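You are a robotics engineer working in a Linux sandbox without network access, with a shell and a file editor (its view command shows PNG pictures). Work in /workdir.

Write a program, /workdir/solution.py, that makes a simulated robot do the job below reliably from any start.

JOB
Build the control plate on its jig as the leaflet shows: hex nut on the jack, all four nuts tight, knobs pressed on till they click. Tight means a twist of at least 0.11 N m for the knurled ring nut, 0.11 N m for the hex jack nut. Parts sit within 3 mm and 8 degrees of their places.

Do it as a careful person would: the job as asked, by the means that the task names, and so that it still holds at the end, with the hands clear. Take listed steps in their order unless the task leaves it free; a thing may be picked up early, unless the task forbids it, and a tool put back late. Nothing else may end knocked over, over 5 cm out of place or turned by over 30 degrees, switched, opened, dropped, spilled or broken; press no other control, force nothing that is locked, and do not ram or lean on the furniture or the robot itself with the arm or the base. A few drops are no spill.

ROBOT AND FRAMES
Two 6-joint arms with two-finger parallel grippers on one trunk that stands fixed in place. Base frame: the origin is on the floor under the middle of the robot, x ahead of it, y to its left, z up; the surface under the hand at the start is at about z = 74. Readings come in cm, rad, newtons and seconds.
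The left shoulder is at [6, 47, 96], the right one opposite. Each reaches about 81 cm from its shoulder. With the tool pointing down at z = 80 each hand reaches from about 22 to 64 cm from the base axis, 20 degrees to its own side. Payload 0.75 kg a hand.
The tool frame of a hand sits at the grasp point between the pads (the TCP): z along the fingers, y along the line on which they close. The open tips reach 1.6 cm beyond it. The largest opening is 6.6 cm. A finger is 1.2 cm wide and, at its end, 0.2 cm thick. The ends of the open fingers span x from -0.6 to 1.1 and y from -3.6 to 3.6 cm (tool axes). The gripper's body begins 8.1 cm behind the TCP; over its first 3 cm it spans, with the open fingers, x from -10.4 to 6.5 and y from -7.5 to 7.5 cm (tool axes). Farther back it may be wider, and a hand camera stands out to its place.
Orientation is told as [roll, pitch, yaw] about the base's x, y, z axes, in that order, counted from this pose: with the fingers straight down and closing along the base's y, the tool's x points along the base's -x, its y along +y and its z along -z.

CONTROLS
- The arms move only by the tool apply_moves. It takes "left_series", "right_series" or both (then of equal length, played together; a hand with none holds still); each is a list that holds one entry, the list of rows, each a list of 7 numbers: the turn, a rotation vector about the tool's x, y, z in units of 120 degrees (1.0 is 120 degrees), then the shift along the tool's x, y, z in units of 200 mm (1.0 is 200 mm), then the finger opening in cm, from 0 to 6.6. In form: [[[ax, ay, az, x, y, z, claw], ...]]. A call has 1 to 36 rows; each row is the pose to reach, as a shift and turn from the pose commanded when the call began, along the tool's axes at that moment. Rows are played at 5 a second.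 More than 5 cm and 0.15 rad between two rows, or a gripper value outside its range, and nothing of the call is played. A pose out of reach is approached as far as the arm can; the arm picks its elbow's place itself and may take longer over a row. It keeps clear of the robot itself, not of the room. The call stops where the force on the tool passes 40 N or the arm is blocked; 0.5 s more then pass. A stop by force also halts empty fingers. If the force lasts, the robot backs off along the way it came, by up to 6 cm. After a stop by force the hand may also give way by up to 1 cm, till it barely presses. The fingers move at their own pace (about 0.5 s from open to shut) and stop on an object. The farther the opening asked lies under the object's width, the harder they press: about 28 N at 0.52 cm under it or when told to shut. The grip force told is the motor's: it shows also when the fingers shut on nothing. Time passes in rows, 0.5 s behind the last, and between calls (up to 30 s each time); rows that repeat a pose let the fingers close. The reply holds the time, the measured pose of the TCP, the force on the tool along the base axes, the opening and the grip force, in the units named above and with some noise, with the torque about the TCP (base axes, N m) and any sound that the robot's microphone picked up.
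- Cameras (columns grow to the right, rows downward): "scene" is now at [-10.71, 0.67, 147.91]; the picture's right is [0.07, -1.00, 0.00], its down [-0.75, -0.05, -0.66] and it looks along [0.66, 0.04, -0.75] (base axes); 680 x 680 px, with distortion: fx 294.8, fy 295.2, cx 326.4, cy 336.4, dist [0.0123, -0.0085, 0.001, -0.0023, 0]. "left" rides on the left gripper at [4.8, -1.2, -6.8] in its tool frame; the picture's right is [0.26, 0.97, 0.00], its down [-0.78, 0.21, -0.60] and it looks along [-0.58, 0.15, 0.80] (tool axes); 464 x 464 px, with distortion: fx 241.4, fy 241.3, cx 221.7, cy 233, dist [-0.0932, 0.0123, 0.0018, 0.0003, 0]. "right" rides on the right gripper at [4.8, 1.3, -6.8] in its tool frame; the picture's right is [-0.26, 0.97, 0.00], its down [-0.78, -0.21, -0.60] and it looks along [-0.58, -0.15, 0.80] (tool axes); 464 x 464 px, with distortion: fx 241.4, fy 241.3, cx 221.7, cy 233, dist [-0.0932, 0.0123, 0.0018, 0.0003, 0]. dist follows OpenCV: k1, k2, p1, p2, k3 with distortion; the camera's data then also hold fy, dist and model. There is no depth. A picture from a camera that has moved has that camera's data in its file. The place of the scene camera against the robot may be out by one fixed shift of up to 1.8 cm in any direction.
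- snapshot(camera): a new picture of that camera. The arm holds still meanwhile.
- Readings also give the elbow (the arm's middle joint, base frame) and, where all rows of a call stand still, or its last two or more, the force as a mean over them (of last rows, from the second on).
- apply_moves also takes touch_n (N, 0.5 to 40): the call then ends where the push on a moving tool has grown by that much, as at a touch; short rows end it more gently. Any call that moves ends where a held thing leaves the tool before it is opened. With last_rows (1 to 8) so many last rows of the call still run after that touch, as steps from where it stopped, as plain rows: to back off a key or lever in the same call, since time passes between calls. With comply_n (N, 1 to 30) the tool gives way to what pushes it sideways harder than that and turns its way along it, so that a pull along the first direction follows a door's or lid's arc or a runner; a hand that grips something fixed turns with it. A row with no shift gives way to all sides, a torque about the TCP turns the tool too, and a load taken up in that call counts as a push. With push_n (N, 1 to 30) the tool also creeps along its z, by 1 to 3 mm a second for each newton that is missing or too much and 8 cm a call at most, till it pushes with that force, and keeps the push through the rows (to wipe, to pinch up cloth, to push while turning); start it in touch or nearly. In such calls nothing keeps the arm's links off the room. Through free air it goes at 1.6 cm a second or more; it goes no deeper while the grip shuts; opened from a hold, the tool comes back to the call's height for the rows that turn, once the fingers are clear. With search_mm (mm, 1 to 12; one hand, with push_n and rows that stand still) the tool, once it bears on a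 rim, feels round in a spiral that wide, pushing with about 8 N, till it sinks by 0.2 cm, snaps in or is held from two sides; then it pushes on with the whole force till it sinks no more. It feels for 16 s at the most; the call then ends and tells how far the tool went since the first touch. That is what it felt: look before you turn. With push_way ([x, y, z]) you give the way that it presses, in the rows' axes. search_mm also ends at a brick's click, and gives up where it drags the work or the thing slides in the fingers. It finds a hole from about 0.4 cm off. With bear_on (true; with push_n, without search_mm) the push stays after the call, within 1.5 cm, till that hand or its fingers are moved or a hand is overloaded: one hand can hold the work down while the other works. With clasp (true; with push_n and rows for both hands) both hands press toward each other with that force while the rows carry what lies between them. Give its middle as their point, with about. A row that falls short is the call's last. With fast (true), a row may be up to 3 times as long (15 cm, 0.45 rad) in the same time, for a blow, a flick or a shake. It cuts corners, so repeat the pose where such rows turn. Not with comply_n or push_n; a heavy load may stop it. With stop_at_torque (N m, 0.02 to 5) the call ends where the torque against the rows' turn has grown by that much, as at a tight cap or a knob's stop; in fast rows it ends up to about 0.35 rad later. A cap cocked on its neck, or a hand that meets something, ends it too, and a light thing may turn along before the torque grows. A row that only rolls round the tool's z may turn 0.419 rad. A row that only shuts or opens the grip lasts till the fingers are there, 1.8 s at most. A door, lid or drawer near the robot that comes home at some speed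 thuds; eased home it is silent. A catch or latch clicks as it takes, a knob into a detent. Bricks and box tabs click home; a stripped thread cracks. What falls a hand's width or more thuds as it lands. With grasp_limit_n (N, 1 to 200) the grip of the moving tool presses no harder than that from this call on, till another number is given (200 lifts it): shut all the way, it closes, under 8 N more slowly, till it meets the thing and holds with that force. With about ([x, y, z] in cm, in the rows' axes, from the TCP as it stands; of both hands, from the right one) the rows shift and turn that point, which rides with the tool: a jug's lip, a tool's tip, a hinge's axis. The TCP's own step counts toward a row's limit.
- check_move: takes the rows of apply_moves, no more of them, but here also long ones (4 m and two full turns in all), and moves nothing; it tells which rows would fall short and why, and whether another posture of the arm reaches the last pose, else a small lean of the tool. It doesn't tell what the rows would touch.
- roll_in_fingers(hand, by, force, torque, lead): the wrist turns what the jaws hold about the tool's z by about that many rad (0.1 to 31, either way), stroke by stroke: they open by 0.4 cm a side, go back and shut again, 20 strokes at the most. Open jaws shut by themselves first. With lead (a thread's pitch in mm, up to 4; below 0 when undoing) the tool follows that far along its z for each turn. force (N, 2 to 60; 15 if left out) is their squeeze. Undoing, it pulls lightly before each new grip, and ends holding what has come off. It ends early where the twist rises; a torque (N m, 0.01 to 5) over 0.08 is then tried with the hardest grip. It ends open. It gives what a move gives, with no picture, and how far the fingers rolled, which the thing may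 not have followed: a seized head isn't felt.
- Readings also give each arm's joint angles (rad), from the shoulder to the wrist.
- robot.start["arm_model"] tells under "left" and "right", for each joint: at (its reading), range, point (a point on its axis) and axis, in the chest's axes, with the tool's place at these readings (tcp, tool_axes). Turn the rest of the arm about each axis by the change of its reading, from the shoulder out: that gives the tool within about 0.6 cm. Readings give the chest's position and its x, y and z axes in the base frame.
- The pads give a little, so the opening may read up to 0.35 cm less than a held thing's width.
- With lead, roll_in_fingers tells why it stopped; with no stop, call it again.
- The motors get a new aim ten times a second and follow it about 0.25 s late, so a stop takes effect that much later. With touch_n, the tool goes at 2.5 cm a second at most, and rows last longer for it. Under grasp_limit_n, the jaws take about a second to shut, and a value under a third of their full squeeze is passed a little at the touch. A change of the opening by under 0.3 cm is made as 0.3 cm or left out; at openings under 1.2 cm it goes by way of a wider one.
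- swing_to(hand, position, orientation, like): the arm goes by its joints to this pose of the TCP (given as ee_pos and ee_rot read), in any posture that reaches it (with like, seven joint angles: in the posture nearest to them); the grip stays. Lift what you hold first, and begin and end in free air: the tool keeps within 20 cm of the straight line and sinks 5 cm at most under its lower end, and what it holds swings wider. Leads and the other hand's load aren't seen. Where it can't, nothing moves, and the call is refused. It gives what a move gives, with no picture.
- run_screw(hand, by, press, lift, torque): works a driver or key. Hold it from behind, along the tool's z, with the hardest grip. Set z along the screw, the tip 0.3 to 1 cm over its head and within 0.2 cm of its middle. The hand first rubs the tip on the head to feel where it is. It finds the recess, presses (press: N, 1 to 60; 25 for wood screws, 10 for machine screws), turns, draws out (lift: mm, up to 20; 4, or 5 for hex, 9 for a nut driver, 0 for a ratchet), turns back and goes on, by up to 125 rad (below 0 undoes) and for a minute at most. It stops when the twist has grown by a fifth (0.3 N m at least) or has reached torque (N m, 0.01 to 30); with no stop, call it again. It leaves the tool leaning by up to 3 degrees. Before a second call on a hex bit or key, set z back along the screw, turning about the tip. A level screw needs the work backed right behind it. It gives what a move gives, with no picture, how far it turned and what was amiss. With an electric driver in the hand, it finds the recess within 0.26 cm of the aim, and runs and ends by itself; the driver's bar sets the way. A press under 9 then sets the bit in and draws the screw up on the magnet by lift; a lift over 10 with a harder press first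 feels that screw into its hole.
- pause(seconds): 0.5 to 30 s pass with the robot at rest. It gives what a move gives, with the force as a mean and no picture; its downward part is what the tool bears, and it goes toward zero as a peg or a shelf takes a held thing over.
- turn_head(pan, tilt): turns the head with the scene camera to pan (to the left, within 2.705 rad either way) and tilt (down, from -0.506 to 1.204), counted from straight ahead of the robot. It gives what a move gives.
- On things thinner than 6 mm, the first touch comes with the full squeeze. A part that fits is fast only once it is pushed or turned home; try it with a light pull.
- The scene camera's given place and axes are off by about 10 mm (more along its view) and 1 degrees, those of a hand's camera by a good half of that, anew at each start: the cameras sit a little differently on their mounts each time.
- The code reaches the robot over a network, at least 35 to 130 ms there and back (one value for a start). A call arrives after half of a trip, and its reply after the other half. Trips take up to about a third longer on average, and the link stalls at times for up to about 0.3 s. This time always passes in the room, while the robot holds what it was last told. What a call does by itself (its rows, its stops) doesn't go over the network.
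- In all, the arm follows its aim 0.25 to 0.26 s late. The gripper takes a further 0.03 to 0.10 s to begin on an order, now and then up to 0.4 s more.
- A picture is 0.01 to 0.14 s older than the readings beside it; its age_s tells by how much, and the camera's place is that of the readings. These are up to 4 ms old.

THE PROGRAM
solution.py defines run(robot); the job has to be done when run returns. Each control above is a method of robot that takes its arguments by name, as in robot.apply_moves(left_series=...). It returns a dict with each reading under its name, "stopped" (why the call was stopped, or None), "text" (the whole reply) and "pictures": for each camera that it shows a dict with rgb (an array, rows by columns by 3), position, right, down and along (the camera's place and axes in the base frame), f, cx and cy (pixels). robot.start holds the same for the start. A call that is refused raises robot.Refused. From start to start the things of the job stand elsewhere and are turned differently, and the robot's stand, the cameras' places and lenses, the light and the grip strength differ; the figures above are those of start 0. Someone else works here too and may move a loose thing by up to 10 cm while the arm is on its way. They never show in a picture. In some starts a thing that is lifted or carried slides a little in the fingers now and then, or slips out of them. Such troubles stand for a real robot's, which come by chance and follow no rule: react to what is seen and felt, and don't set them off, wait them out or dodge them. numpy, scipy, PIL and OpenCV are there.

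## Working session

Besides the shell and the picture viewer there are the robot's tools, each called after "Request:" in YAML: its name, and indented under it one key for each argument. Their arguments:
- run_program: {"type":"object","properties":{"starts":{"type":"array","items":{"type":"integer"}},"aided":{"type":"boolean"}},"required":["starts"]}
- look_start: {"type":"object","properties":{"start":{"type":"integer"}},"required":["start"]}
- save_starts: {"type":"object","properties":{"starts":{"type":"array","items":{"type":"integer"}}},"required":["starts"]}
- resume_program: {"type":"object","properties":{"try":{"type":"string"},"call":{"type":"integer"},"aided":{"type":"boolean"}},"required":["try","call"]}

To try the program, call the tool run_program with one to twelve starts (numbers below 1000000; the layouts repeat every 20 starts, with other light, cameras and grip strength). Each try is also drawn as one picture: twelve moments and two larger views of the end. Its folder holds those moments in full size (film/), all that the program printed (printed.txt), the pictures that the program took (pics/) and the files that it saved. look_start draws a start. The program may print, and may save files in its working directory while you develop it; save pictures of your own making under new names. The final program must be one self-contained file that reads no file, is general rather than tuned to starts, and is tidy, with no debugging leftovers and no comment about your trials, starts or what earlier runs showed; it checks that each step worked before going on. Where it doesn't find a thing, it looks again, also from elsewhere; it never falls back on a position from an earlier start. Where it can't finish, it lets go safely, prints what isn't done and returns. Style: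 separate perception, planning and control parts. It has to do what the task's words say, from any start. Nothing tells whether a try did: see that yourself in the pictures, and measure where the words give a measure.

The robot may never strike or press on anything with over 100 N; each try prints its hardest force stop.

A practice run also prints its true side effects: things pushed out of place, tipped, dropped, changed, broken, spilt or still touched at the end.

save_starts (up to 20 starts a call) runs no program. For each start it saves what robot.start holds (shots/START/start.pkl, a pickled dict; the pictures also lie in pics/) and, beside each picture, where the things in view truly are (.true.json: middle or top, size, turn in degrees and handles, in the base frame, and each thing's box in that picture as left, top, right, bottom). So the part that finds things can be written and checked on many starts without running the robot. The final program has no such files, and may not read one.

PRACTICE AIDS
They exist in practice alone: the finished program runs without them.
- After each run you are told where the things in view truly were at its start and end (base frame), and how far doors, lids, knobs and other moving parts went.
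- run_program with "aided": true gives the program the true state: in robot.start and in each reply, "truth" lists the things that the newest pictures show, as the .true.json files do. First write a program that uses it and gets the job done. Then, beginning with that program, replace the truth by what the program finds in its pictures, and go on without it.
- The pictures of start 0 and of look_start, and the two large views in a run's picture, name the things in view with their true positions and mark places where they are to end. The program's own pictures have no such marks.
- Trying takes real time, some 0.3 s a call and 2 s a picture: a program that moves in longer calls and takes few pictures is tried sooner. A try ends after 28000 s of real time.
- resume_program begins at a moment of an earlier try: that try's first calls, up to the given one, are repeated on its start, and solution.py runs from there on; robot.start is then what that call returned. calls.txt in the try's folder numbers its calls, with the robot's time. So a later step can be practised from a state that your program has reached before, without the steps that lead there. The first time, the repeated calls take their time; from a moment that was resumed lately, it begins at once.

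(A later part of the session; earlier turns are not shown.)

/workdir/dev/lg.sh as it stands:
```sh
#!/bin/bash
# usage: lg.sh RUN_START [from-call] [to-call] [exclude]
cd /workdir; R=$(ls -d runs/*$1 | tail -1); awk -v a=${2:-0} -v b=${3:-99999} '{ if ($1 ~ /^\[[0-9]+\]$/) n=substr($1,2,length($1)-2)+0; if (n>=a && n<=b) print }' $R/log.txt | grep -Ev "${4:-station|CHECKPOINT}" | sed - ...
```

```bash
cd /workdir; cat src/4_find.py; cat dev/harness.py
```

```text
# ============================================================ perception: finding the station and the parts

def colour_cues(rgb):
    """Logarithms of brightness, redness and blueness."""
    r, g, b = np.moveaxis(np.log(rgb + 6), -1, 0)
    return np.stack([(r + g + b) / 3, r - g, b - g], -1)


def find_station(view):
    """Rough pose of the work frame from a picture whose camera is given in the base frame, or None."""
    cell, x, y = 0.25, np.arange(15, 85, 0.25), np.arange(-55, 55, 0.25)
    points = np.stack(np.broadcast_arrays(x[:, None], y, BENCH_HEIGHT + 1.2), -1)
    pixels = view.pixels(points)
    light, red, blue = np.moveaxis(colour_cues(view.read(view.soft, pixels)), -1, 0)
    inside = ((pixels > 0) & (pixels < view.size)).all(-1)
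    bench = inside & (red - blue > 0.3) & (light > np.percentile(light, 50))
    if bench.sum() < 2000:
        return None
    darker, redder = np.median(light[bench]) - light, red - np.median(red[bench])
    walnut = (np.clip(redder / 0.15, 0, 1) * np.clip(darker / 0.3, 0, 1) * inside).astype(np.float32)
    span = np.arange(-16, 16.01, cell)
    grid = np.stack(np.broadcast_arrays(span[:, None], span, 0), -1)
    best, found = 0.35, None
    for yaw in deg(np.arange(-40, 41, 4)):
        outside = (abs(grid @ turn(UP * yaw))[..., :2] - [3.5, 11.5]).max(-1)
        jig, rim = outside < 0, (outside > 0.8) & (outside < 3)
        scores = cv2.filter2D(walnut, -1, (jig / jig.sum() - 2 * rim / rim.sum()).astype(np.float32))
        i, j = np.unravel_index(scores.argmax(), scores.shape)
        if scores[i, j] > best:
            best, found = scores[i, j], upright((x[i], y[j], BENCH_HEIGHT), yaw)
    note('jig', best)
    if found is None:
        return None
    return fit_shape(view, STATION, found, loose(0.7, 0.01, 0.001, 0.05), found[:3, 3], reaches=(3, 3) + FINE).T


# The colour cues of each material against the bench: lit, shaded and, if it shines, glinting.
TONES = {"wood": ((0, 0, 0), (-0.4, 0.01, -0.02)),
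         "walnut": ((-0.55, 0.22, 0.12), (-1.2, 0.26, 0.05)),
         "steel": ((0.15, -0.17, 0.31), (-0.25, -0.09, 0.17)),
         "cream": ((0.33, -0.14, 0.22), (-0.25, -0.04, 0.07)),
         "black": ((-0.9, -0.07, 0.16), (-1.3, 0.07, -0.05), (-0.55, -0.16, 0.3)),
         "orange": ((-0.37, 0.27, -0.05), (-0.9, 0.3, -0.15)),
         "brass": ((-0.18, 0.01, -0.25), (-0.5, 0.1, -0.45), (0.15, -0.07, -0.18), (0.35, -0.17, 0.03))}
TONE_NAMES = list(TONES)
CUE_SCALE = np.float32([0.3, 0.06, 0.08])


def paint(view, shape, T):
    """The corner pixel of a patch round a shape, and the index of the tone at each of its pixels, else -1."""
    pixels = view.pixels(carry(T, shape.corners))
    corner = np.clip(pixels.min(0) - 1, -40, view.size).astype(int)
    size = np.clip(pixels.max(0) + 2, corner + 1, view.size + 40).astype(int) - corner
    patch = np.full(size[::-1], -1, np.int8)
    eye = carry(inverse(T), view.eye)
    for solid in sorted(shape.solids, key=lambda s: -norm(s.middle - eye)):
        mask = fill(patch.shape, view.pixels(carry(T, solid.corners)) - corner)
        if len(shape.solids) == 1 and solid.rims:
            rims = [fill(patch.shape, view.pixels(carry(T, rim)) - corner) for rim, _ in solid.rims]
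            mask &= np.sum(rims, axis=0) < 2
        patch[mask] = TONE_NAMES.index(solid.tone)
    return corner, patch


class Colours:
    """How badly each tone fits each pixel of a view, and how odd the pixel is where only known things stand."""

    def __init__(self, view, bodies):
        self.view, cues = view, colour_cues(view.soft)
        self.size = cues.shape[:2]
        self.clear = ~self.covered(view.screens, 9)
        bench = self.clear & (cues[..., 1] - cues[..., 2] > 0.3) & (cues[..., 0] > np.percentile(cues[..., 0], 45))
        middle = np.median(cues[bench], axis=0) if bench.any() else cues.mean((0, 1))
        local = middle.astype(np.float32)
        for reach in ((0.7, 0.16, 0.1), (0.5, 0.06, 0.06)):
            weight = (self.clear & (abs(cues - local) < reach).all(-1)).astype(np.float32)[..., None]
            small = cv2.resize(np.dstack([cues * weight, weight]), None, fx=0.125, fy=0.125, interpolation=cv2.INTER_AREA)
            small = cv2.GaussianBlur(small, (0, 0), 2.5)
            local = cv2.resize(np.float32((small[..., :3] + 0.01 * middle) / (small[..., 3:] + 0.01)), self.size[::-1])
        cues = (cues - local) / CUE_SCALE
        self.misfit = np.array([np.log1p(np.min([((cues - np.float32(t) / CUE_SCALE) ** 2).sum(-1) for t in tones], 0))
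                                for tones in TONES.values()])
        self.clear[[0, -1]] = self.clear[:, [0, -1]] = False
        self.misfit *= self.clear
        self.odd = self.misfit[0].copy()
        self.expect(bodies)

    def covered(self, bodies, width, tone=None):
        mask = np.zeros(self.size, np.uint8)
        for shape, T in bodies:
            for solid in shape.solids:
                corners = carry(T, solid.corners)
                if tone in (None, solid.tone):
                    along = np.vstack([corners, carry(T, solid.points[::4])])
                    along = along[(along - self.view.eye) @ self.view.T[:3, 2] > 1]
                    if len(along) > 2:
                        mask |= fill(self.size, self.view.pixels(along))
        return cv2.dilate(mask, np.ones((width, width), np.uint8)) > 0

    def expect(self, bodies):
        """Count the colours of these bodies as nothing odd."""
        for tone in {solid.tone for shape, _ in bodies for solid in shape.solids} - {"wood"}:
            mask = self.covered(bodies, 5, tone)
            self.odd[mask] = np.minimum(self.odd[mask], np.maximum(self.misfit[TONE_NAMES.index(tone)][mask] - 0.7, 0))

    def spots(self, centre, reach, z):
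        """Pixels of odd blobs of a small part's size round a place, the oddest first."""
        span = np.arange(-reach - 2, reach + 2, 0.2)
        points = np.stack(np.broadcast_arrays(centre[0] + span[:, None], centre[1] + span, z), -1)
        pixels = self.view.pixels(points)
        odd = self.view.read(np.minimum(self.odd, 3), pixels)
        blob = cv2.GaussianBlur(odd, (0, 0), 2.5) - cv2.GaussianBlur(odd, (0, 0), 7)
        peaks = (blob == cv2.dilate(blob, np.ones((9, 9), np.uint8))) & (blob > 0.3)
        peaks &= ((pixels > 8) & (pixels < self.view.size - 8)).all(-1) & (norm(points - self.view.eye, axis=-1) < 46)
        peaks &= (norm(points[..., :2] - centre[:2], axis=-1) < reach) & on_bench(points)
        peaks &= cv2.GaussianBlur(odd, (0, 0), 10) < 1.35
        return pixels[peaks][np.argsort(-blob[peaks])][:24]

    def match(self, shape, T, radius):
        """The pose at the same height that explains most oddness: oddness explained, share explained, pose."""
        corner, patch = paint(self.view, shape, T)
        pivot = carry(T, shape.middle)
        scale = self.view.focal[0] / norm(pivot - self.view.eye)
        rim = int(0.35 * scale + 1.5)
        patch = np.pad(patch, rim, constant_values=-1)
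        near = cv2.dilate((patch >= 0).astype(np.uint8), np.ones((2 * rim + 1,) * 2, np.uint8)) > 0
        stride = max(1, int(0.17 * scale + 0.5))
        rows, columns = np.array(np.nonzero(near[::stride, ::stride])) * stride
        tones, rows, columns = patch[rows, columns], rows + corner[1] - rim, columns + corner[0] - rim
        if (tones >= 0).sum() < 6:
            return 0.0, 0.0, T
        grid = np.arange(-int(radius * scale / stride), int(radius * scale / stride) + 1) * stride
        shifts = np.stack(np.meshgrid(grid, grid), -1).reshape(-1, 2)
        index = np.clip(rows + shifts[:, 1:], 0, self.size[0] - 1) * self.size[1] \
            + np.clip(columns + shifts[:, :1], 0, self.size[1] - 1)
        inside = index[:, tones >= 0]
        gain = (self.odd.take(inside) - self.misfit.take(inside + tones[tones >= 0].astype(int) * self.odd.size)).sum(1)
        best = gain.argmax()
        odd = self.odd.take(index[best]).sum() + 0.2 * len(tones)
        moved = self.view.ground((self.view.pixels(pivot) + shifts[best])[None], pivot[2])[0]
        return gain[best] * (stride / scale) ** 2, gain[best] / odd, shifted(T, moved - pivot)

    def vouch(self, part, others):
        """Where a part would change the colour: the share of that area that has its colour, and the area."""
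        corner, patch = paint(self.view, *part.body)
        scale = self.view.focal[0] / norm(part.middle - self.view.eye)
        stride = max(1, int(np.sqrt((patch >= 0).sum() / 500)))
        pixels = np.argwhere(patch[::stride, ::stride] >= 0)[:, ::-1] * stride + corner
        pixels = pixels[((pixels >= 0) & (pixels < self.view.size)).all(1)]
        pixels = pixels[self.clear[pixels[:, 1], pixels[:, 0]]]
        if not len(pixels):
            return 0.0, 0.0
        ends = self.view.eye + 80 * self.view.rays(pixels)
        with_it, without = (first_tones(self.view.eye, ends, bodies) for bodies in (others + [part.body], others))
        columns, rows = pixels.T
        votes = (self.misfit[with_it, rows, columns] < self.misfit[without, rows, columns])[with_it != without]
        return votes.sum() / max(1, len(votes)), len(votes) * (stride / scale) ** 2


def first_tones(eye, ends, bodies):
    """The index of the tone that is met first on each way from the eye to an end."""
    nearest, tones = np.full(len(ends), np.inf), np.zeros(len(ends), int)
    for shape, T in bodies:
        back = inverse(T)
        for solid, entry in zip(shape.solids, shape.entries(carry(back, eye), carry(back, ends))):
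            tones[entry < nearest] = TONE_NAMES.index(solid.tone)
            nearest = np.minimum(nearest, entry)
    return tones


def on_bench(points):
    return (points[..., 0] > BENCH[0]) & (points[..., 0] < BENCH[1])


class Supports:
    """The level tops on which a loose part may rest."""

    def __init__(self, bodies):
        self.relief = Relief(bodies)
        heights, counts = np.unique(self.relief.grid.round(2), return_counts=True)
        self.levels = [float(z) for z in heights[counts * Relief.CELL ** 2 > 12]]

    def bears(self, point, z):
        return (abs(self.relief.at(point + level(circle(0.7, sides=8), 0)) - z) < 0.03).sum() >= 3

    def admits(self, shape, T):
        """Whether a shape has room in this pose."""
        points = carry(T, shape.middle + (np.vstack([shape.corners, shape.middle]) - shape.middle) * [0.65, 0.65, 1])
        return (points[:, 2] > self.relief.at(points) - 0.3).all()


def best_rests(colours, supports, pixel, kind, toppled):
    """The matches of the ways in which a part of a kind may rest at a pixel."""
    view, shape, matches = colours.view, kind.shape, []
    for rest in [np.eye(4)] + kind.falls * toppled:
        period = kind.period if rest[2, 2] > 0.99 else 2 * np.pi
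        middle = carry(rest, shape.middle)
        for z in supports.levels:
            point = view.ground(pixel[None], z + middle[2])[0]
            if not supports.bears(point, z):
                continue
            tries = [colours.match(shape, upright(point, yaw) @ pose(-middle) @ rest, 1.1)
                     for yaw in np.arange(0, period or 0.1, deg(45))]
            tries.sort(key=lambda match: -match[0])
            for best in tries[:2]:
                if period and best[1] > 0 and best[0] > 0.7 * tries[0][0]:
                    pivot = carry(best[2], shape.middle)
                    best = max([best] + [colours.match(shape, twist(np.r_[0, 0, 0, UP * yaw], pivot) @ best[2], 0.35)
                                         for yaw in deg([-15, 15])], key=lambda match: match[0])
                if supports.admits(shape, best[2]):
                    matches.append(best)
            if kind is JACK and len(tries) > 2:
                matches.append(colours.match(shape, tries[0][2] @ upright((0, 0, 0), np.pi / 2), 0.35))
    if kind in RINGS:
        point = view.ground(pixel[None], PEG_TOP)[0]
        peg = min(PEGS, key=lambda p: norm(p - point))
        if norm(peg - point) < 2.5:
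            for rest, period in ((np.eye(4), kind.period), (LEANING, 2 * np.pi)):
                poses = [upright(peg, yaw) @ rest for yaw in np.arange(0, period or 0.1, deg(15))]
                poses = [T for T in poses if norm(view.ground(pixel[None], T[2, 3])[0] - T[:3, 3]) < 1.2]
                matches += sorted((colours.match(shape, T, 0.2) for T in poses), key=lambda match: -match[0])[:1]
    return matches


def refit(view, part, spread, others=(), reaches=WIDE, swing=0.0, shift=0):
    """A part fitted to the edges in a view, sought up to shift pixels away and turned by up to swing."""
    shape = part.kind.shape
    start = swing_onto(view, shape, part.T, shift, others=others) if shift else None
    fit = fit_shape(view, shape, part.T, spread, part.middle, others, reaches, start)
    index = view.visible(shape, fit.T, others) if swing and part.kind.period else ()
    if len(index) > 6:
        def crispness(T):
            _, pixels, normals, weight = view.trace(shape, T, index)
            return view.crispness(pixels, normals) @ weight

        yaw = max(np.arange(-swing, swing + 0.01, 0.03), key=lambda yaw: crispness(fit.T @ upright((0, 0, 0), yaw)))
        if abs(yaw) > 0.025:
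            start = fit.T @ upright((0, 0, 0), yaw)
            turned = part.T @ upright((0, 0, 0), yaw_of(inverse(part.T) @ start))
            fit = max(fit, fit_shape(view, shape, turned, spread, part.middle, others, start=start), key=lambda f: f.score)
    return Part(part.kind, fit.T, fit.score, norm(fit.T[:3, 3] - view.eye))


def find_parts(view, kinds, centre, reach, bodies, toppled=False):
    """The loose parts of some kinds that a view shows round a place, beside the known bodies."""
    colours, supports, parts = Colours(view, bodies), Supports(bodies), []
    for pixel in colours.spots(centre, reach, 1.0):
        x, y = np.rint(pixel).astype(int)
        half = int(view.focal[0] / norm(view.ground(pixel[None], 1.0) - view.eye)) + 1
        if colours.odd[max(y - half, 0):y + half, max(x - half, 0):x + half].mean() < 0.35:
            continue
        matches = [(gain, Part(kind, T)) for kind in kinds
                   for gain, share, T in best_rests(colours, supports, pixel, kind, toppled) if share > 0.1]
        matches.sort(key=lambda match: -match[0])
        best, value = None, 0
        for gain, part in matches[:4]:
            if gain < 0.6 * matches[0][0]:
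                break
            tilt = 0.002 if tilt_of(part.T) < 0.01 else 0.08
            part = refit(view, part, loose(0.25, 0.01 + tilt, tilt, 0.2), bodies + [p.body for p in parts], (3, 2) + FINE, 0.42)
            gain, share, _ = colours.match(*part.body, 0)
            if gain * part.score ** 2 > value and (part.T[2, 3] > 0.8 or supports.admits(*part.body)):
                best, value = part, gain * part.score ** 2
                best.share, best.gain, best.edges = share, gain, part.score
        if best:
            best.vis = view.sees(carry(best.T, best.kind.shape.corners[::2]), margin=0.1).mean()
            best.score = (best.share + best.edges) * best.vis
            if best.score > 0.6 and best.edges > (0.53 if best.kind is KNOB else 0.47):
                parts.append(best)
                colours.expect([best.body])
    return parts
import pickle, os, time, glob
import numpy as np
import core
from core import *
class Counted:
    """counts calls, keeps truth"""
    def __init__(s,robot): s.r=robot; s.start=robot.start; s.Refused=robot.Refused; s.truth=robot.start.get('truth'); s.last=None
    def __getattr__(s,n):
        if n.startswith('__') or n=='r': raise AttributeError(n)
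        f=getattr(s.r,n)
        def g(**k):
            core.CALLS[0]+=1
            r=f(**k)
            if 'truth' in r: s.truth=r['truth']
            s.last=r
            return r
        return g
    def __reduce__(s): return (int,())
def begin(robot):
    core.LOG[0]=open('log.txt','w')
    return Counted(robot)
def save(name,state):
    pickle.dump((core.CALLS[0],state),open(f'ck_{name}.pkl','wb')); note('CHECKPOINT',name); print('ck',name,core.CALLS[0])
def load(path):
    n,state=pickle.load(open(path,'rb')); core.CALLS[0]=n
    return state
def truth_parts(truth,origin):
    out=[]
    if isinstance(truth,dict): truth=truth['things']
    for t in truth:
        c=np.array(t['centre'])-origin; yaw=deg(t['yaw']+90)
        k={'control pot':POT,'jack socket':JACK,'bare control plate':PLATE,'brass washer':WASHER,'knurled ring nut':RING_NUT,'hex jack nut':HEX_NUT,'cream dome knob':KNOB}.get(t['name'])
        if k is None: continue
        c[2]-=k.height/2
        if k is POT: c[:2]+=0.65*np.array([np.cos(yaw),np.sin(yaw)])
        if k in (POT,JACK,KNOB) and c[2]<0.3: c[2]=0
        out.append((k,upright(c,yaw)))
    return out
def overlay(view,items,scale=2,centre=None,half=None):
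    im=cv2.resize(view.rgb[...,::-1],None,fx=scale,fy=scale,interpolation=cv2.INTER_CUBIC)
    for shape,T,col in items:
        idx=view.visible(shape,T)
        if len(idx)==0: continue
        for p in view.pixels(carry(T,shape.points[idx])):
            cv2.circle(im,tuple(np.round(((p+.5)*scale-.5)*16).astype(int)),12,col,-1,cv2.LINE_AA,4)
    if centre is not None:
        c=(view.pixels(np.array(centre,float))*scale).astype(int); h=int(half*scale)
        im=cv2.copyMakeBorder(im,h,h,h,h,0); c=np.clip(c,0,464*scale); im=im[c[1]:c[1]+2*h,c[0]:c[0]+2*h]
    return im
```

Request:
run_program:
  starts: [120,121,122]

```text
start 120: the program ran to its end; ended at 831 s after 469 calls; force stops 0; side effects: none; picture: runs/032_start120/film.png
truly, at the start (base frame, cm): control pot middle [29.2, 15.0, 75.6], turned -15.0 degrees; control pot middle [29.8, -6.3, 75.6], turned 106.0 degrees; control pot middle [49.1, 36.2, 75.6], turned 136.0 degrees; jack socket middle [51.9, 22.1, 75.5], turned 4.0 degrees; bare control plate middle [52.0, 10.0, 75.8], turned -90.0 degrees; brass washer middle [37.3, -6.0, 75.7], turned 95.0 degrees; brass washer middle [41.8, -5.9, 75.7], turned 90.0 degrees; brass washer middle [47.1, -7.5, 74.6], turned 99.0 degrees; brass washer middle [50.6, -5.9, 75.7], turned 90.0 degrees; knurled ring nut middle [37.4, -11.5, 75.8], turned 90.0 degrees; knurled ring nut middle [41.8, -11.5, 75.8], turned 90.0 degrees; knurled ring nut middle [46.2, -11.5, 75.8], turned 90.0 degrees; hex jack nut middle [50.6, -11.5, 75.8], turned 90.0 degrees; cream dome knob middle [27.9, 20.5, 74.9], turned 30.0 degrees; cream dome knob middle [34.7, 24.0, 74.9], turned 161.0 degrees; cream dome knob middle [30.3, 5.9, 74.9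], turned 87.0 degrees
truly, at the end (base frame, cm): control pot middle [39.3, 16.3, 77.4], turned -90.0 degrees; control pot middle [39.3, 7.9, 77.4], turned -88.0 degrees; control pot middle [39.3, 12.1, 77.4], turned -90.0 degrees; jack socket middle [40.0, 3.7, 76.3], turned -90.0 degrees; bare control plate middle [44.7, 10.3, 74.6], turned -89.0 degrees; brass washer middle [37.3, -6.0, 75.7], turned 95.0 degrees; brass washer middle [41.8, -5.9, 75.7], turned 90.0 degrees; brass washer middle [47.1, -7.5, 74.6], turned 99.0 degrees; brass washer middle [50.6, -5.9, 75.7], turned 90.0 degrees; knurled ring nut middle [37.4, -11.5, 75.8], turned 90.0 degrees; knurled ring nut middle [41.8, -11.5, 75.8], turned 90.0 degrees; knurled ring nut middle [46.2, -11.5, 75.8], turned 90.0 degrees; hex jack nut middle [50.6, -11.5, 75.8], turned 90.0 degrees; cream dome knob middle [27.9, 20.5, 74.9], turned 30.0 degrees; cream dome knob middle [34.7, 24.0, 74.9], turned 161.0 degrees; cream dome knob middle [30.3, 5.9, 74.9], turned 87.0 degrees
FAILED Trouble('no plate is to be found')

start 121: the program ran to its end; ended at 3593 s after 2655 calls; force stops 2, the hardest at 53 N; side effects: none; picture: runs/032_start121/film.png
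truly, at the start (base frame, cm): control pot middle [36.6, -0.8, 75.6], turned -94.0 degrees; control pot middle [34.7, -15.1, 75.6], turned 178.0 degrees; control pot middle [55.3, 8.6, 75.6], turned 27.0 degrees; jack socket middle [34.1, 14.3, 75.5], turned 154.0 degrees; bare control plate middle [57.0, -5.0, 75.8], turned -90.0 degrees; brass washer middle [43.1, -22.5, 74.6], turned 85.0 degrees; brass washer middle [46.8, -20.9, 75.7], turned 90.0 degrees; brass washer middle [51.2, -20.9, 75.7], turned 90.0 degrees; brass washer middle [56.0, -22.7, 74.6], turned 86.0 degrees; knurled ring nut middle [42.4, -26.5, 75.8], turned 90.0 degrees; knurled ring nut middle [46.8, -26.5, 75.8], turned 90.0 degrees; knurled ring nut middle [51.2, -26.5, 75.8], turned 90.0 degrees; hex jack nut middle [55.6, -26.5, 75.8], turned 90.0 degrees; cream dome knob middle [34.2, 21.0, 74.9], turned -122.0 degrees; cream dome knob middle [62.2, -13.6, 74.9], turned -113.0 degrees; cream dome knob middle [49.6, 12.9, 74.9], turned 116.0 degrees
truly, at the end (base frame, cm): control pot middle [44.3, -2.9, 77.4], turned -89.0 degrees; control pot middle [44.4, 1.3, 77.4], turned -89.0 degrees; control pot middle [44.4, -7.1, 77.4], turned -93.0 degrees; jack socket middle [45.0, -11.3, 76.3], turned 90.0 degrees; bare control plate middle [45.0, -5.1, 77.1], turned -90.0 degrees; brass washer middle [45.0, -7.2, 77.3], turned -1.0 degrees; brass washer middle [45.0, 1.2, 77.3], turned 83.0 degrees; brass washer middle [44.9, -11.3, 77.3], turned 139.0 degrees; knurled ring nut middle [42.4, -26.5, 75.8], turned 90.0 degrees; knurled ring nut middle [45.0, -7.2, 77.6], turned -61.0 degrees; knurled ring nut middle [51.2, -26.5, 75.8], turned 90.0 degrees; hex jack nut middle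 [55.6, -26.5, 75.8], turned 90.0 degrees; cream dome knob middle [34.2, 21.0, 74.9], turned -122.0 degrees; cream dome knob middle [49.6, 12.9, 74.9], turned 116.0 degrees; red pickup middle [33.5, 32.5, 75.0], turned -87.0 degrees; blue pickup middle [41.5, 32.5, 75.0], turned -94.0 degrees
FAILED Trouble('the ring nut does not get tight')

start 122: the program ran to its end; ended at 2259 s after 1630 calls; force stops 0; side effects: none; picture: runs/032_start122/film.png
truly, at the start (base frame, cm): control pot middle [48.9, 22.1, 75.6], turned 107.0 degrees; control pot middle [39.0, 5.6, 75.6], turned -137.0 degrees; control pot middle [48.6, 15.2, 75.6], turned 93.0 degrees; jack socket middle [42.3, 20.8, 75.5], turned -101.0 degrees; bare control plate middle [62.0, -5.0, 75.8], turned -90.0 degrees; brass washer middle [47.8, -22.1, 75.1], turned 89.0 degrees; brass washer middle [56.3, -22.6, 74.6], turned 78.0 degrees; brass washer middle [59.9, -22.6, 74.6], turned 85.0 degrees; knurled ring nut middle [47.4, -26.5, 75.8], turned 90.0 degrees; knurled ring nut middle [51.8, -26.5, 75.8], turned 90.0 degrees; knurled ring nut middle [56.2, -26.5, 75.8], turned 90.0 degrees; hex jack nut middle [60.6, -26.5, 75.8], turned 90.0 degrees; cream dome knob middle [35.1, 12.0, 74.9], turned -56.0 degrees; cream dome knob middle [60.6, 7.8, 74.9], turned -137.0 degrees; cream dome knob middle [58.7, 17.1, 74.9], turned 167.0 degrees; red pickup middle [38.5, 32.5, 75.0], turned -87.0 degrees
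truly, at the end (base frame, cm): control pot middle [49.4, -7.2, 77.6], turned -100.0 degrees; control pot middle [49.4, 1.3, 77.4], turned -89.0 degrees; control pot middle [49.5, -2.8, 77.6], turned -98.0 degrees; jack socket middle [50.1, -11.5, 76.6], turned -91.0 degrees; bare control plate middle [50.0, -5.6, 78.7], turned -89.0 degrees; brass washer middle [44.6, -2.3, 74.1], turned -52.0 degrees; brass washer middle [50.1, -7.6, 78.4], turned 171.0 degrees; brass washer middle [49.8, -6.0, 78.8], turned 50.0 degrees; brass washer middle [50.2, -11.7, 77.5], turned 50.0 degrees; knurled ring nut middle [47.4, -26.5, 75.8], turned 90.0 degrees; knurled ring nut middle [51.8, -26.5, 75.8], turned 90.0 degrees; knurled ring nut middle [56.2, -26.5, 75.8], turned 90.0 degrees; hex jack nut middle [50.2, -11.8, 77.8], turned 150.0 degrees; cream dome knob middle [35.1, 12.0, 74.9], turned -56.0 degrees; cream dome knob middle [60.6, 7.8, 74.9], turned -137.0 degrees; cream dome knob middle [58.7, 17.1, 74.9], turned 167.0 degrees
truly, parts that move: white box left front ear turns from 90 (shut) to 0 (open) degrees: -0 at the start, -0 to -0 on the way, -0 at the end; white box inner wall turns from 90 (shut) to 0 (open) degrees: 0 at the start, 0 to 0 on the way, 0 at the end; white box wall top turns from 90 (shut) to 0 (open) degrees: -0 at the start, -0 to -0 on the way, -0 at the end
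FAILED Trouble('the hex nut is not to be seen on its post')
```

```bash
cd /workdir; W=220 dev/lg.sh 032_start120 200 500 'station|glide' | tail -90
```

```text
[326] found [-9. 22. 0.] [('knob', [-5.3, 14.0, -0.0], -3, 0, 0.68, 1.22)]
[328] found [9. 24. 0.] []
[330] found [12. 8. 0.] []
[332] found [-9. 6. 0.] [('knob', [-12.1, 10.5, -0.0], 1, 0, 0.71, 1.33), ('knob', [-5.3, 14.0, -0.0], -1, 0, 0.57, 1.17)]
[334] found [-9. -10. 0.] [('knob', [-9.7, -4.2, -0.0], -1, 0, 0.62, 1.24)]
[336] found [10. -8. 0.] []
[339] found [-9. 22. 0.] [('knob', [-12.1, 10.6, -0.0], 0, 0, 0.75, 0.93)]
[341] found [9. 24. 0.] []
[343] found [12. 8. 0.] []
[345] found [-9. 6. 0.] [('knob', [-12.1, 10.6, -0.0], 0, 0, 0.71, 1.15)]
[347] found [-9. -10. 0.] [('knob', [-9.6, -4.1, 0.0], 0, 0, 0.64, 1.17)]
[349] found [10. -8. 0.] []
[349] TROUBLE no plate is to be found
[352] TASK fetch plate 0 t 603.300 cpu 123 real 553
[354] found [-9. 22. 0.] [('knob', [-5.3, 14.0, -0.0], 0, 0, 0.66, 1.06), ('knob', [-12.1, 10.5, -0.0], 0, 0, 0.63, 0.97)]
[356] found [9. 24. 0.] []
[358] found [12. 8. 0.] []
[360] found [-9. 6. 0.] [('knob', [-5.4, 14.0, -0.0], 3, 0, 0.58, 1.22), ('knob', [-12.1, 10.5, -0.0], 0, 0, 0.88, 1.49), ('knob', [-9.7, -4.1, -0.0], 1, 0, 0.65, 1.0)]
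[362] found [-9. -10. 0.] [('knob', [-9.7, -4.2, -0.0], 0, 0, 0.77, 1.36)]
[364] found [10. -8. 0.] []
[366] found [-9. 22. 0.] [('knob', [-5.3, 14.0, -0.0], -3, 0, 0.69, 1.23)]
[368] found [9. 24. 0.] []
[370] found [12. 8. 0.] []
[372] found [-9. 6. 0.] [('knob', [-12.1, 10.5, -0.0], 1, 0, 0.7, 1.34), ('knob', [-5.3, 13.9, -0.0], 0, 0, 0.62, 1.2)]
[374] found [-9. -10. 0.] [('knob', [-9.7, -4.2, -0.0], -2, 0, 0.62, 1.23)]
[376] found [10. -8. 0.] []
[379] found [-9. 22. 0.] [('knob', [-12.1, 10.6, -0.0], -1, 0, 0.69, 0.89)]
[381] found [9. 24. 0.] []
[383] found [12. 8. 0.] []
[385] found [-9. 6. 0.] [('knob', [-12.1, 10.6, -0.0], 1, 0, 0.69, 1.15)]
[387] found [-9. -10. 0.] [('knob', [-9.7, -4.1, 0.0], -1, 0, 0.7, 1.21)]
[389] found [10. -8. 0.] []
[389] TROUBLE no plate is to be found
[392] TASK fetch plate 0 t 681.200 cpu 145 real 625
[394] found [-9. 22. 0.] [('knob', [-5.3, 14.0, -0.0], 0, 0, 0.68, 1.09), ('knob', [-12.1, 10.6, -0.0], 0, 0, 0.62, 0.94)]
[396] found [9. 24. 0.] []
[398] found [12. 8. 0.] []
[400] found [-9. 6. 0.] [('knob', [-12.1, 10.5, -0.0], 1, 0, 0.88, 1.48), ('knob', [-9.6, -4.1, -0.0], 1, 0, 0.69, 1.03), ('knob', [-5.3, 14.0, -0.0], 4, 0, 0.58, 1.22)]
[402] found [-9. -10. 0.] [('knob', [-9.7, -4.2, -0.0], 1, 0, 0.77, 1.41)]
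[404] found [10. -8. 0.] []
[406] found [-9. 22. 0.] [('knob', [-5.3, 14.0, -0.0], -3, 0, 0.68, 1.22)]
[408] found [9. 24. 0.] []
[410] found [12. 8. 0.] []
[412] found [-9. 6. 0.] [('knob', [-12.1, 10.5, -0.0], 0, 0, 0.69, 1.32), ('knob', [-5.3, 13.9, -0.0], 0, 0, 0.56, 1.14)]
[414] found [-9. -10. 0.] [('knob', [-9.7, -4.2, -0.0], -3, 0, 0.65, 1.28)]
[416] found [10. -8. 0.] []
[419] found [-9. 22. 0.] [('knob', [-12.1, 10.6, -0.0], -1, 0, 0.66, 0.85)]
[421] found [9. 24. 0.] []
[423] found [12. 8. 0.] []
[425] found [-9. 6. 0.] [('knob', [-12.1, 10.5, -0.0], 1, 0, 0.73, 1.18)]
[427] found [-9. -10. 0.] [('knob', [-9.7, -4.2, 0.0], -1, 0, 0.65, 1.16)]
[429] found [10. -8. 0.] []
[429] TROUBLE no plate is to be found
[432] TASK fetch plate 0 t 757.600 cpu 166 real 695
[434] found [-9. 22. 0.] [('knob', [-5.3, 14.0, -0.0], 0, 0, 0.61, 1.01), ('knob', [-12.1, 10.5, -0.0], 0, 0, 0.68, 1.0)]
[436] found [9. 24. 0.] []
[438] found [12. 8. 0.] []
[440] found [-9. 6. 0.] [('knob', [-5.4, 14.0, -0.0], 4, 0, 0.56, 1.2), ('knob', [-12.1, 10.5, -0.0], 0, 0, 0.88, 1.49), ('knob', [-9.7, -4.1, -0.0], 0, 0, 0.69, 1.06)]
[442] found [-9. -10. 0.] [('knob', [-9.7, -4.2, -0.0], 0, 0, 0.8, 1.41)]
[444] found [10. -8. 0.] []
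[446] found [-9. 22. 0.] [('knob', [-5.3, 14.0, -0.0], -3, 0, 0.7, 1.24)]
[448] found [9. 24. 0.] []
[450] found [12. 8. 0.] []
[452] found [-9. 6. 0.] [('knob', [-12.2, 10.5, -0.0], -2, 0, 0.69, 1.33), ('knob', [-5.3, 13.9, -0.0], -3, 0, 0.58, 1.15)]
[454] found [-9. -10. 0.] [('knob', [-9.7, -4.2, -0.0], -2, 0, 0.66, 1.28)]
[456] found [10. -8. 0.] []
[459] found [-9. 22. 0.] [('knob', [-12.1, 10.6, -0.0], 0, 0, 0.68, 0.87)]
[461] found [9. 24. 0.] []
[463] found [12. 8. 0.] []
[465] found [-9. 6. 0.] [('knob', [-12.1, 10.5, -0.0], 1, 0, 0.7, 1.17)]
[467] found [-9. -10. 0.] [('knob', [-9.6, -4.1, -0.0], -1, 0, 0.66, 1.17)]
[469] found [10. -8. 0.] []
[469] TROUBLE no plate is to be found
[469] FAILED Traceback (most recent call last):
 File "/workdir/dev/main.py", line 50, in run
 job.build(); job.hands.park(); note('DONE'); print('DONE',core.CALLS[0],'calls'); opts.after(int(s),job)
 ~~~~~~~~~^^
 File "/workdir/dev/core.py", line 2126, in build
 task(step)
 ~~~~^^^^^^
 File "/workdir/dev/core.py", line 2041, in fetch
 hands, plan = self.hands, self.plan(step)
 ~~~~~~~~~^^^^^^
 File "/workdir/dev/core.py", line 2026, in plan
 self.search(step.kind)
 ~~~~~~~~~~~^^^^^^^^^^^
 File "/workdir/dev/core.py", line 1943, in search
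 raise Trouble(f"no {kind.name} is to be found")
core.Trouble: no plate is to be found
```

View /workdir/runs/032_start120/film.png

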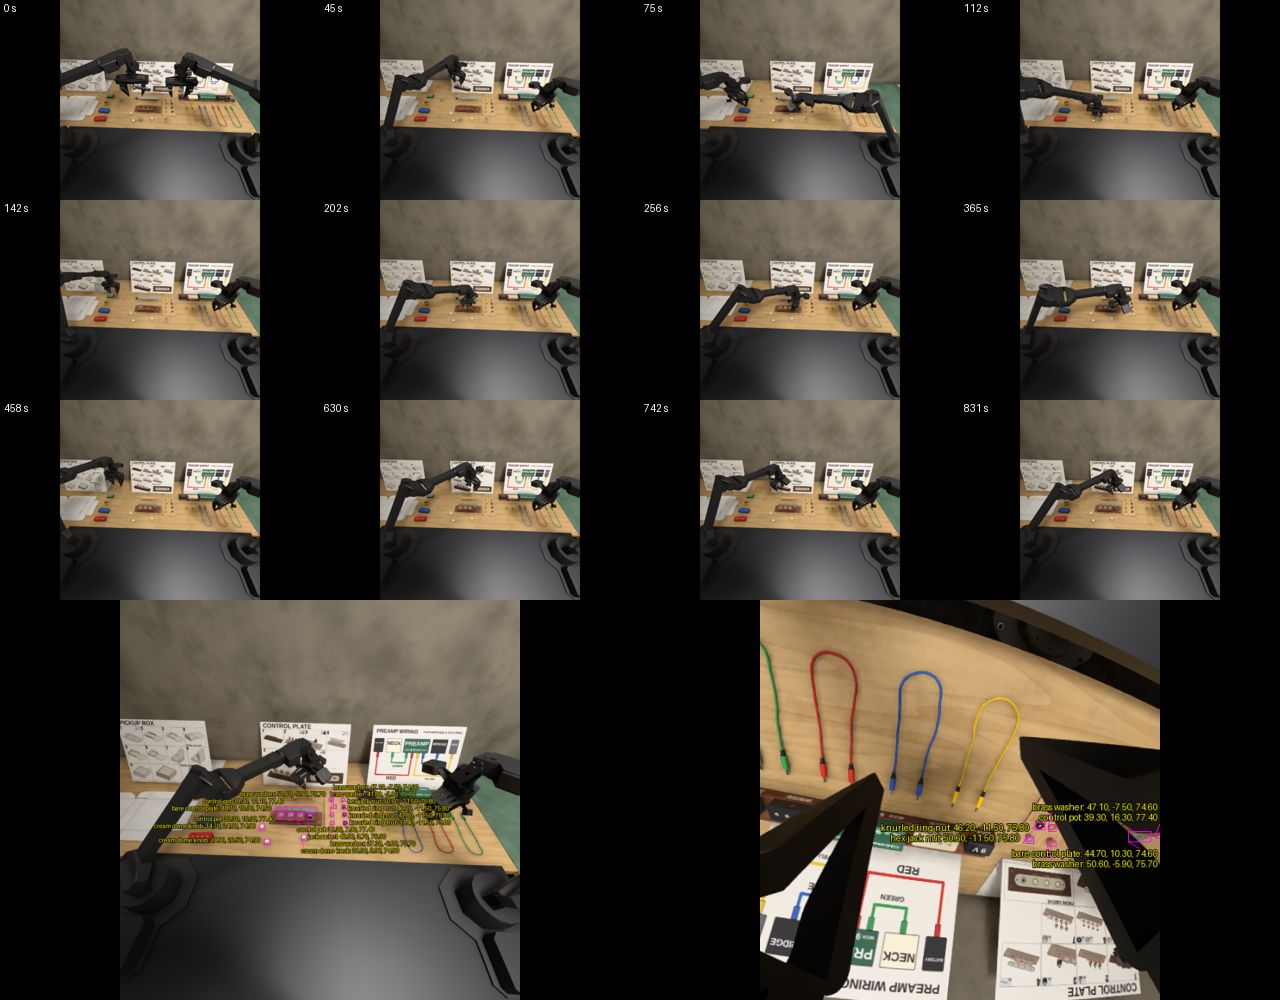

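```bash
cd /workdir; W=220 dev/lg.sh 032_start120 0 230 'station' | grep -v found | head -150
```

```text
[2] jig 0.943
[9] jig 0.822
[38] jig 0.854
[59] TASK fetch pot 6.300 t 100.100 cpu 23 real 95
[59] plan pot 0.002 left [-10.631 5.657 -0. ] 0.008 False True [0. 6.3 1.8]
[63] plan pot 0.002 left [-10.667 5.669 -0.001] 0.009 False True [0. 6.3 1.8]
[65] seen pot 0.604 [0.02 -0.024 0. 0. -0. 0.003]
[69] glide 3 [-0.02 0.076 -0.038]
[70] grip [-0.02 0.076 -0.038] 0.730 32.500 [-10.595 5.571 1.497]
[71] held pot 0.563 0.564 [0. -0.02 -0. -0.012 -0.004 0.004]
[74] held pot 0.678 0.677 [0. -0.003 -0. 0.005 0.001 0.002]
[76] glide 2 [0.028 0.027 -0.087]
[80] sink 4 0.195 [0.006 0.016 -0.016] [-1.2 1. 5.9]
[84] sight pot 6.300 seated 0.826 6.316 0.726 [0.015 6.272 1.784] 1.224 0.291
[84] TASK fetch pot 2.100 t 135.600 cpu 26 real 124
[84] plan pot 0.031 left [8.688 25.781 0. ] 0.014 False True [0. 2.1 1.8]
[86] plan pot 0.038 left [11.564 31.764 0.001] 0.022 False True [0. 2.1 1.8]
[88] plan pot 0.038 left [11.582 31.714 0.001] 0.034 False True [0. 2.1 1.8]
[90] seen pot 0.725 [0.028 0.017 0.004 0. -0. 0.001]
[95] glide 4 [0.106 -0.022 0.027]
[96] grip [0.106 -0.022 0.027] 0.690 33.100 [11.632 31.758 1.446]
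[97] held pot 0.671 0.672 [-0.018 0.008 0.019 0.017 -0.002 0.011]
[100] held pot 0.729 0.731 [-0.006 0.001 0.005 -0.002 0.002 0.013]
[108] glide 8 [0.013 0.029 -0.05 ]
[112] sink 4 0.217 [0.015 -0.048 0.003] [-5.3 6. 4.8]
[116] sight pot 2.100 seated 0.988 6.403 0.685 [-0.024 2.11 1.819] 0.776 0.144
[116] TASK fetch pot -2.100 t 179.600 cpu 29 real 167
[116] plan pot 0.111 left [-10.85 -16.476 -0. ] 3.002 False True [0. -2.1 1.8]
[118] plan pot 0.111 left [-10.833 -16.473 -0.001] 3.014 False True [0. -2.1 1.8]
[120] seen pot 0.739 [0.01 -0.004 -0. -0. 0. 0.008]
[122] glide 1 [0.023 -0.08 0.097]
[123] grip [0.023 -0.08 0.097] 0.690 32.800 [-10.912 -16.483 1.397]
[124] held pot 0.700 0.703 [0.011 0.048 -0.002 0.008 0.003 0.011]
[128] held pot 0.730 0.733 [0.012 -0.012 0.01 0.003 -0.009 0.019]
[134] glide 6 [0.042 -0.022 0.094]
[137] sink 3 0.596 [-0.033 0.039 -0.482] [-6.2 9.2 6.6]
[138] wiggled [-0.035 0.027 -0.004]
[138] sink 0 0.000 [0.035 -0.027 0.004] [-6.3 7.1 2.1]
[142] sight pot -2.100 seated 0.984 6.456 0.679 [-0.023 -2.077 1.806] 0.890 1.768
[142] TASK fetch jack -6.300 t 223.500 cpu 31 real 211
[142] plan jack 0.001 left [12.021 12.139 -0. ] 0.004 False True [0. -6.3 0.78]
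[144] plan jack 0.001 left [11.955 12.198 -0.001] 0.034 False True [0. -6.3 0.78]
[146] seen jack 0.680 [0.023 -0.039 -0.001 0. -0.001 0.024]
[149] glide 2 [0.08 -0.044 -0.043]
[150] grip [0.08 -0.044 -0.043] 0.730 33.200 [11.893 12.203 2.423]
[151] held jack 0.679 0.676 [0.017 0.002 0.003 -0.007 -0.011 0.021]
[154] held jack 0.632 0.638 [0.034 0.017 0.005 0.017 -0.011 0.014]
[160] glide 6 [0.037 -0.018 -0.088]
[163] sink 3 0 [-0.055 -0.07 -0.06 ] [-0.8 0.9 4.8]
[167] sight jack -6.300 seated 0.987 3.832 0.691 [0.016 -6.349 0.763] 1.280 1.287
[167] TASK fetch plate 0 t 257.800 cpu 33 real 241
[167] plan plate 0.071 left [12. 0. 1.7] 6.000 False True [0. 0. 3.4]
[169] seen plate 0.881 [0.012 0.024 0.012 -0.001 -0. -0.001]
[173] glide 3 [0.07 -0.054 -0.021]
[174] grip [0.07 -0.054 -0.021] 3.500 33.200 [12.083 0.876 1.561]
[175] held plate 0.880 0.880 [0.071 -0.044 0.018 -0. -0.007 -0. ]
[177] TEXT left stopped in row 11 (left hand): the held thing left the tool; the commanded pose is now the measured one ["left joints allow a turn about the tool's z of: [2.094, -3.84]", 'stopped in row 11 (left hand): t
[177] TROUBLE the arm was stopped
[183] sight plate 0 missing 0.084 48.086 0.329 [0.042 -0.148 3.57 ] 9.309 0.603
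[185] sight plate 0 missing 0.207 41.339 0.310 [-0.018 0.038 3.471] 10.064 1.048
[185] INSPECTED plate 0 missing
[192] TASK fetch plate 0 t 295.400 cpu 39 real 277
```

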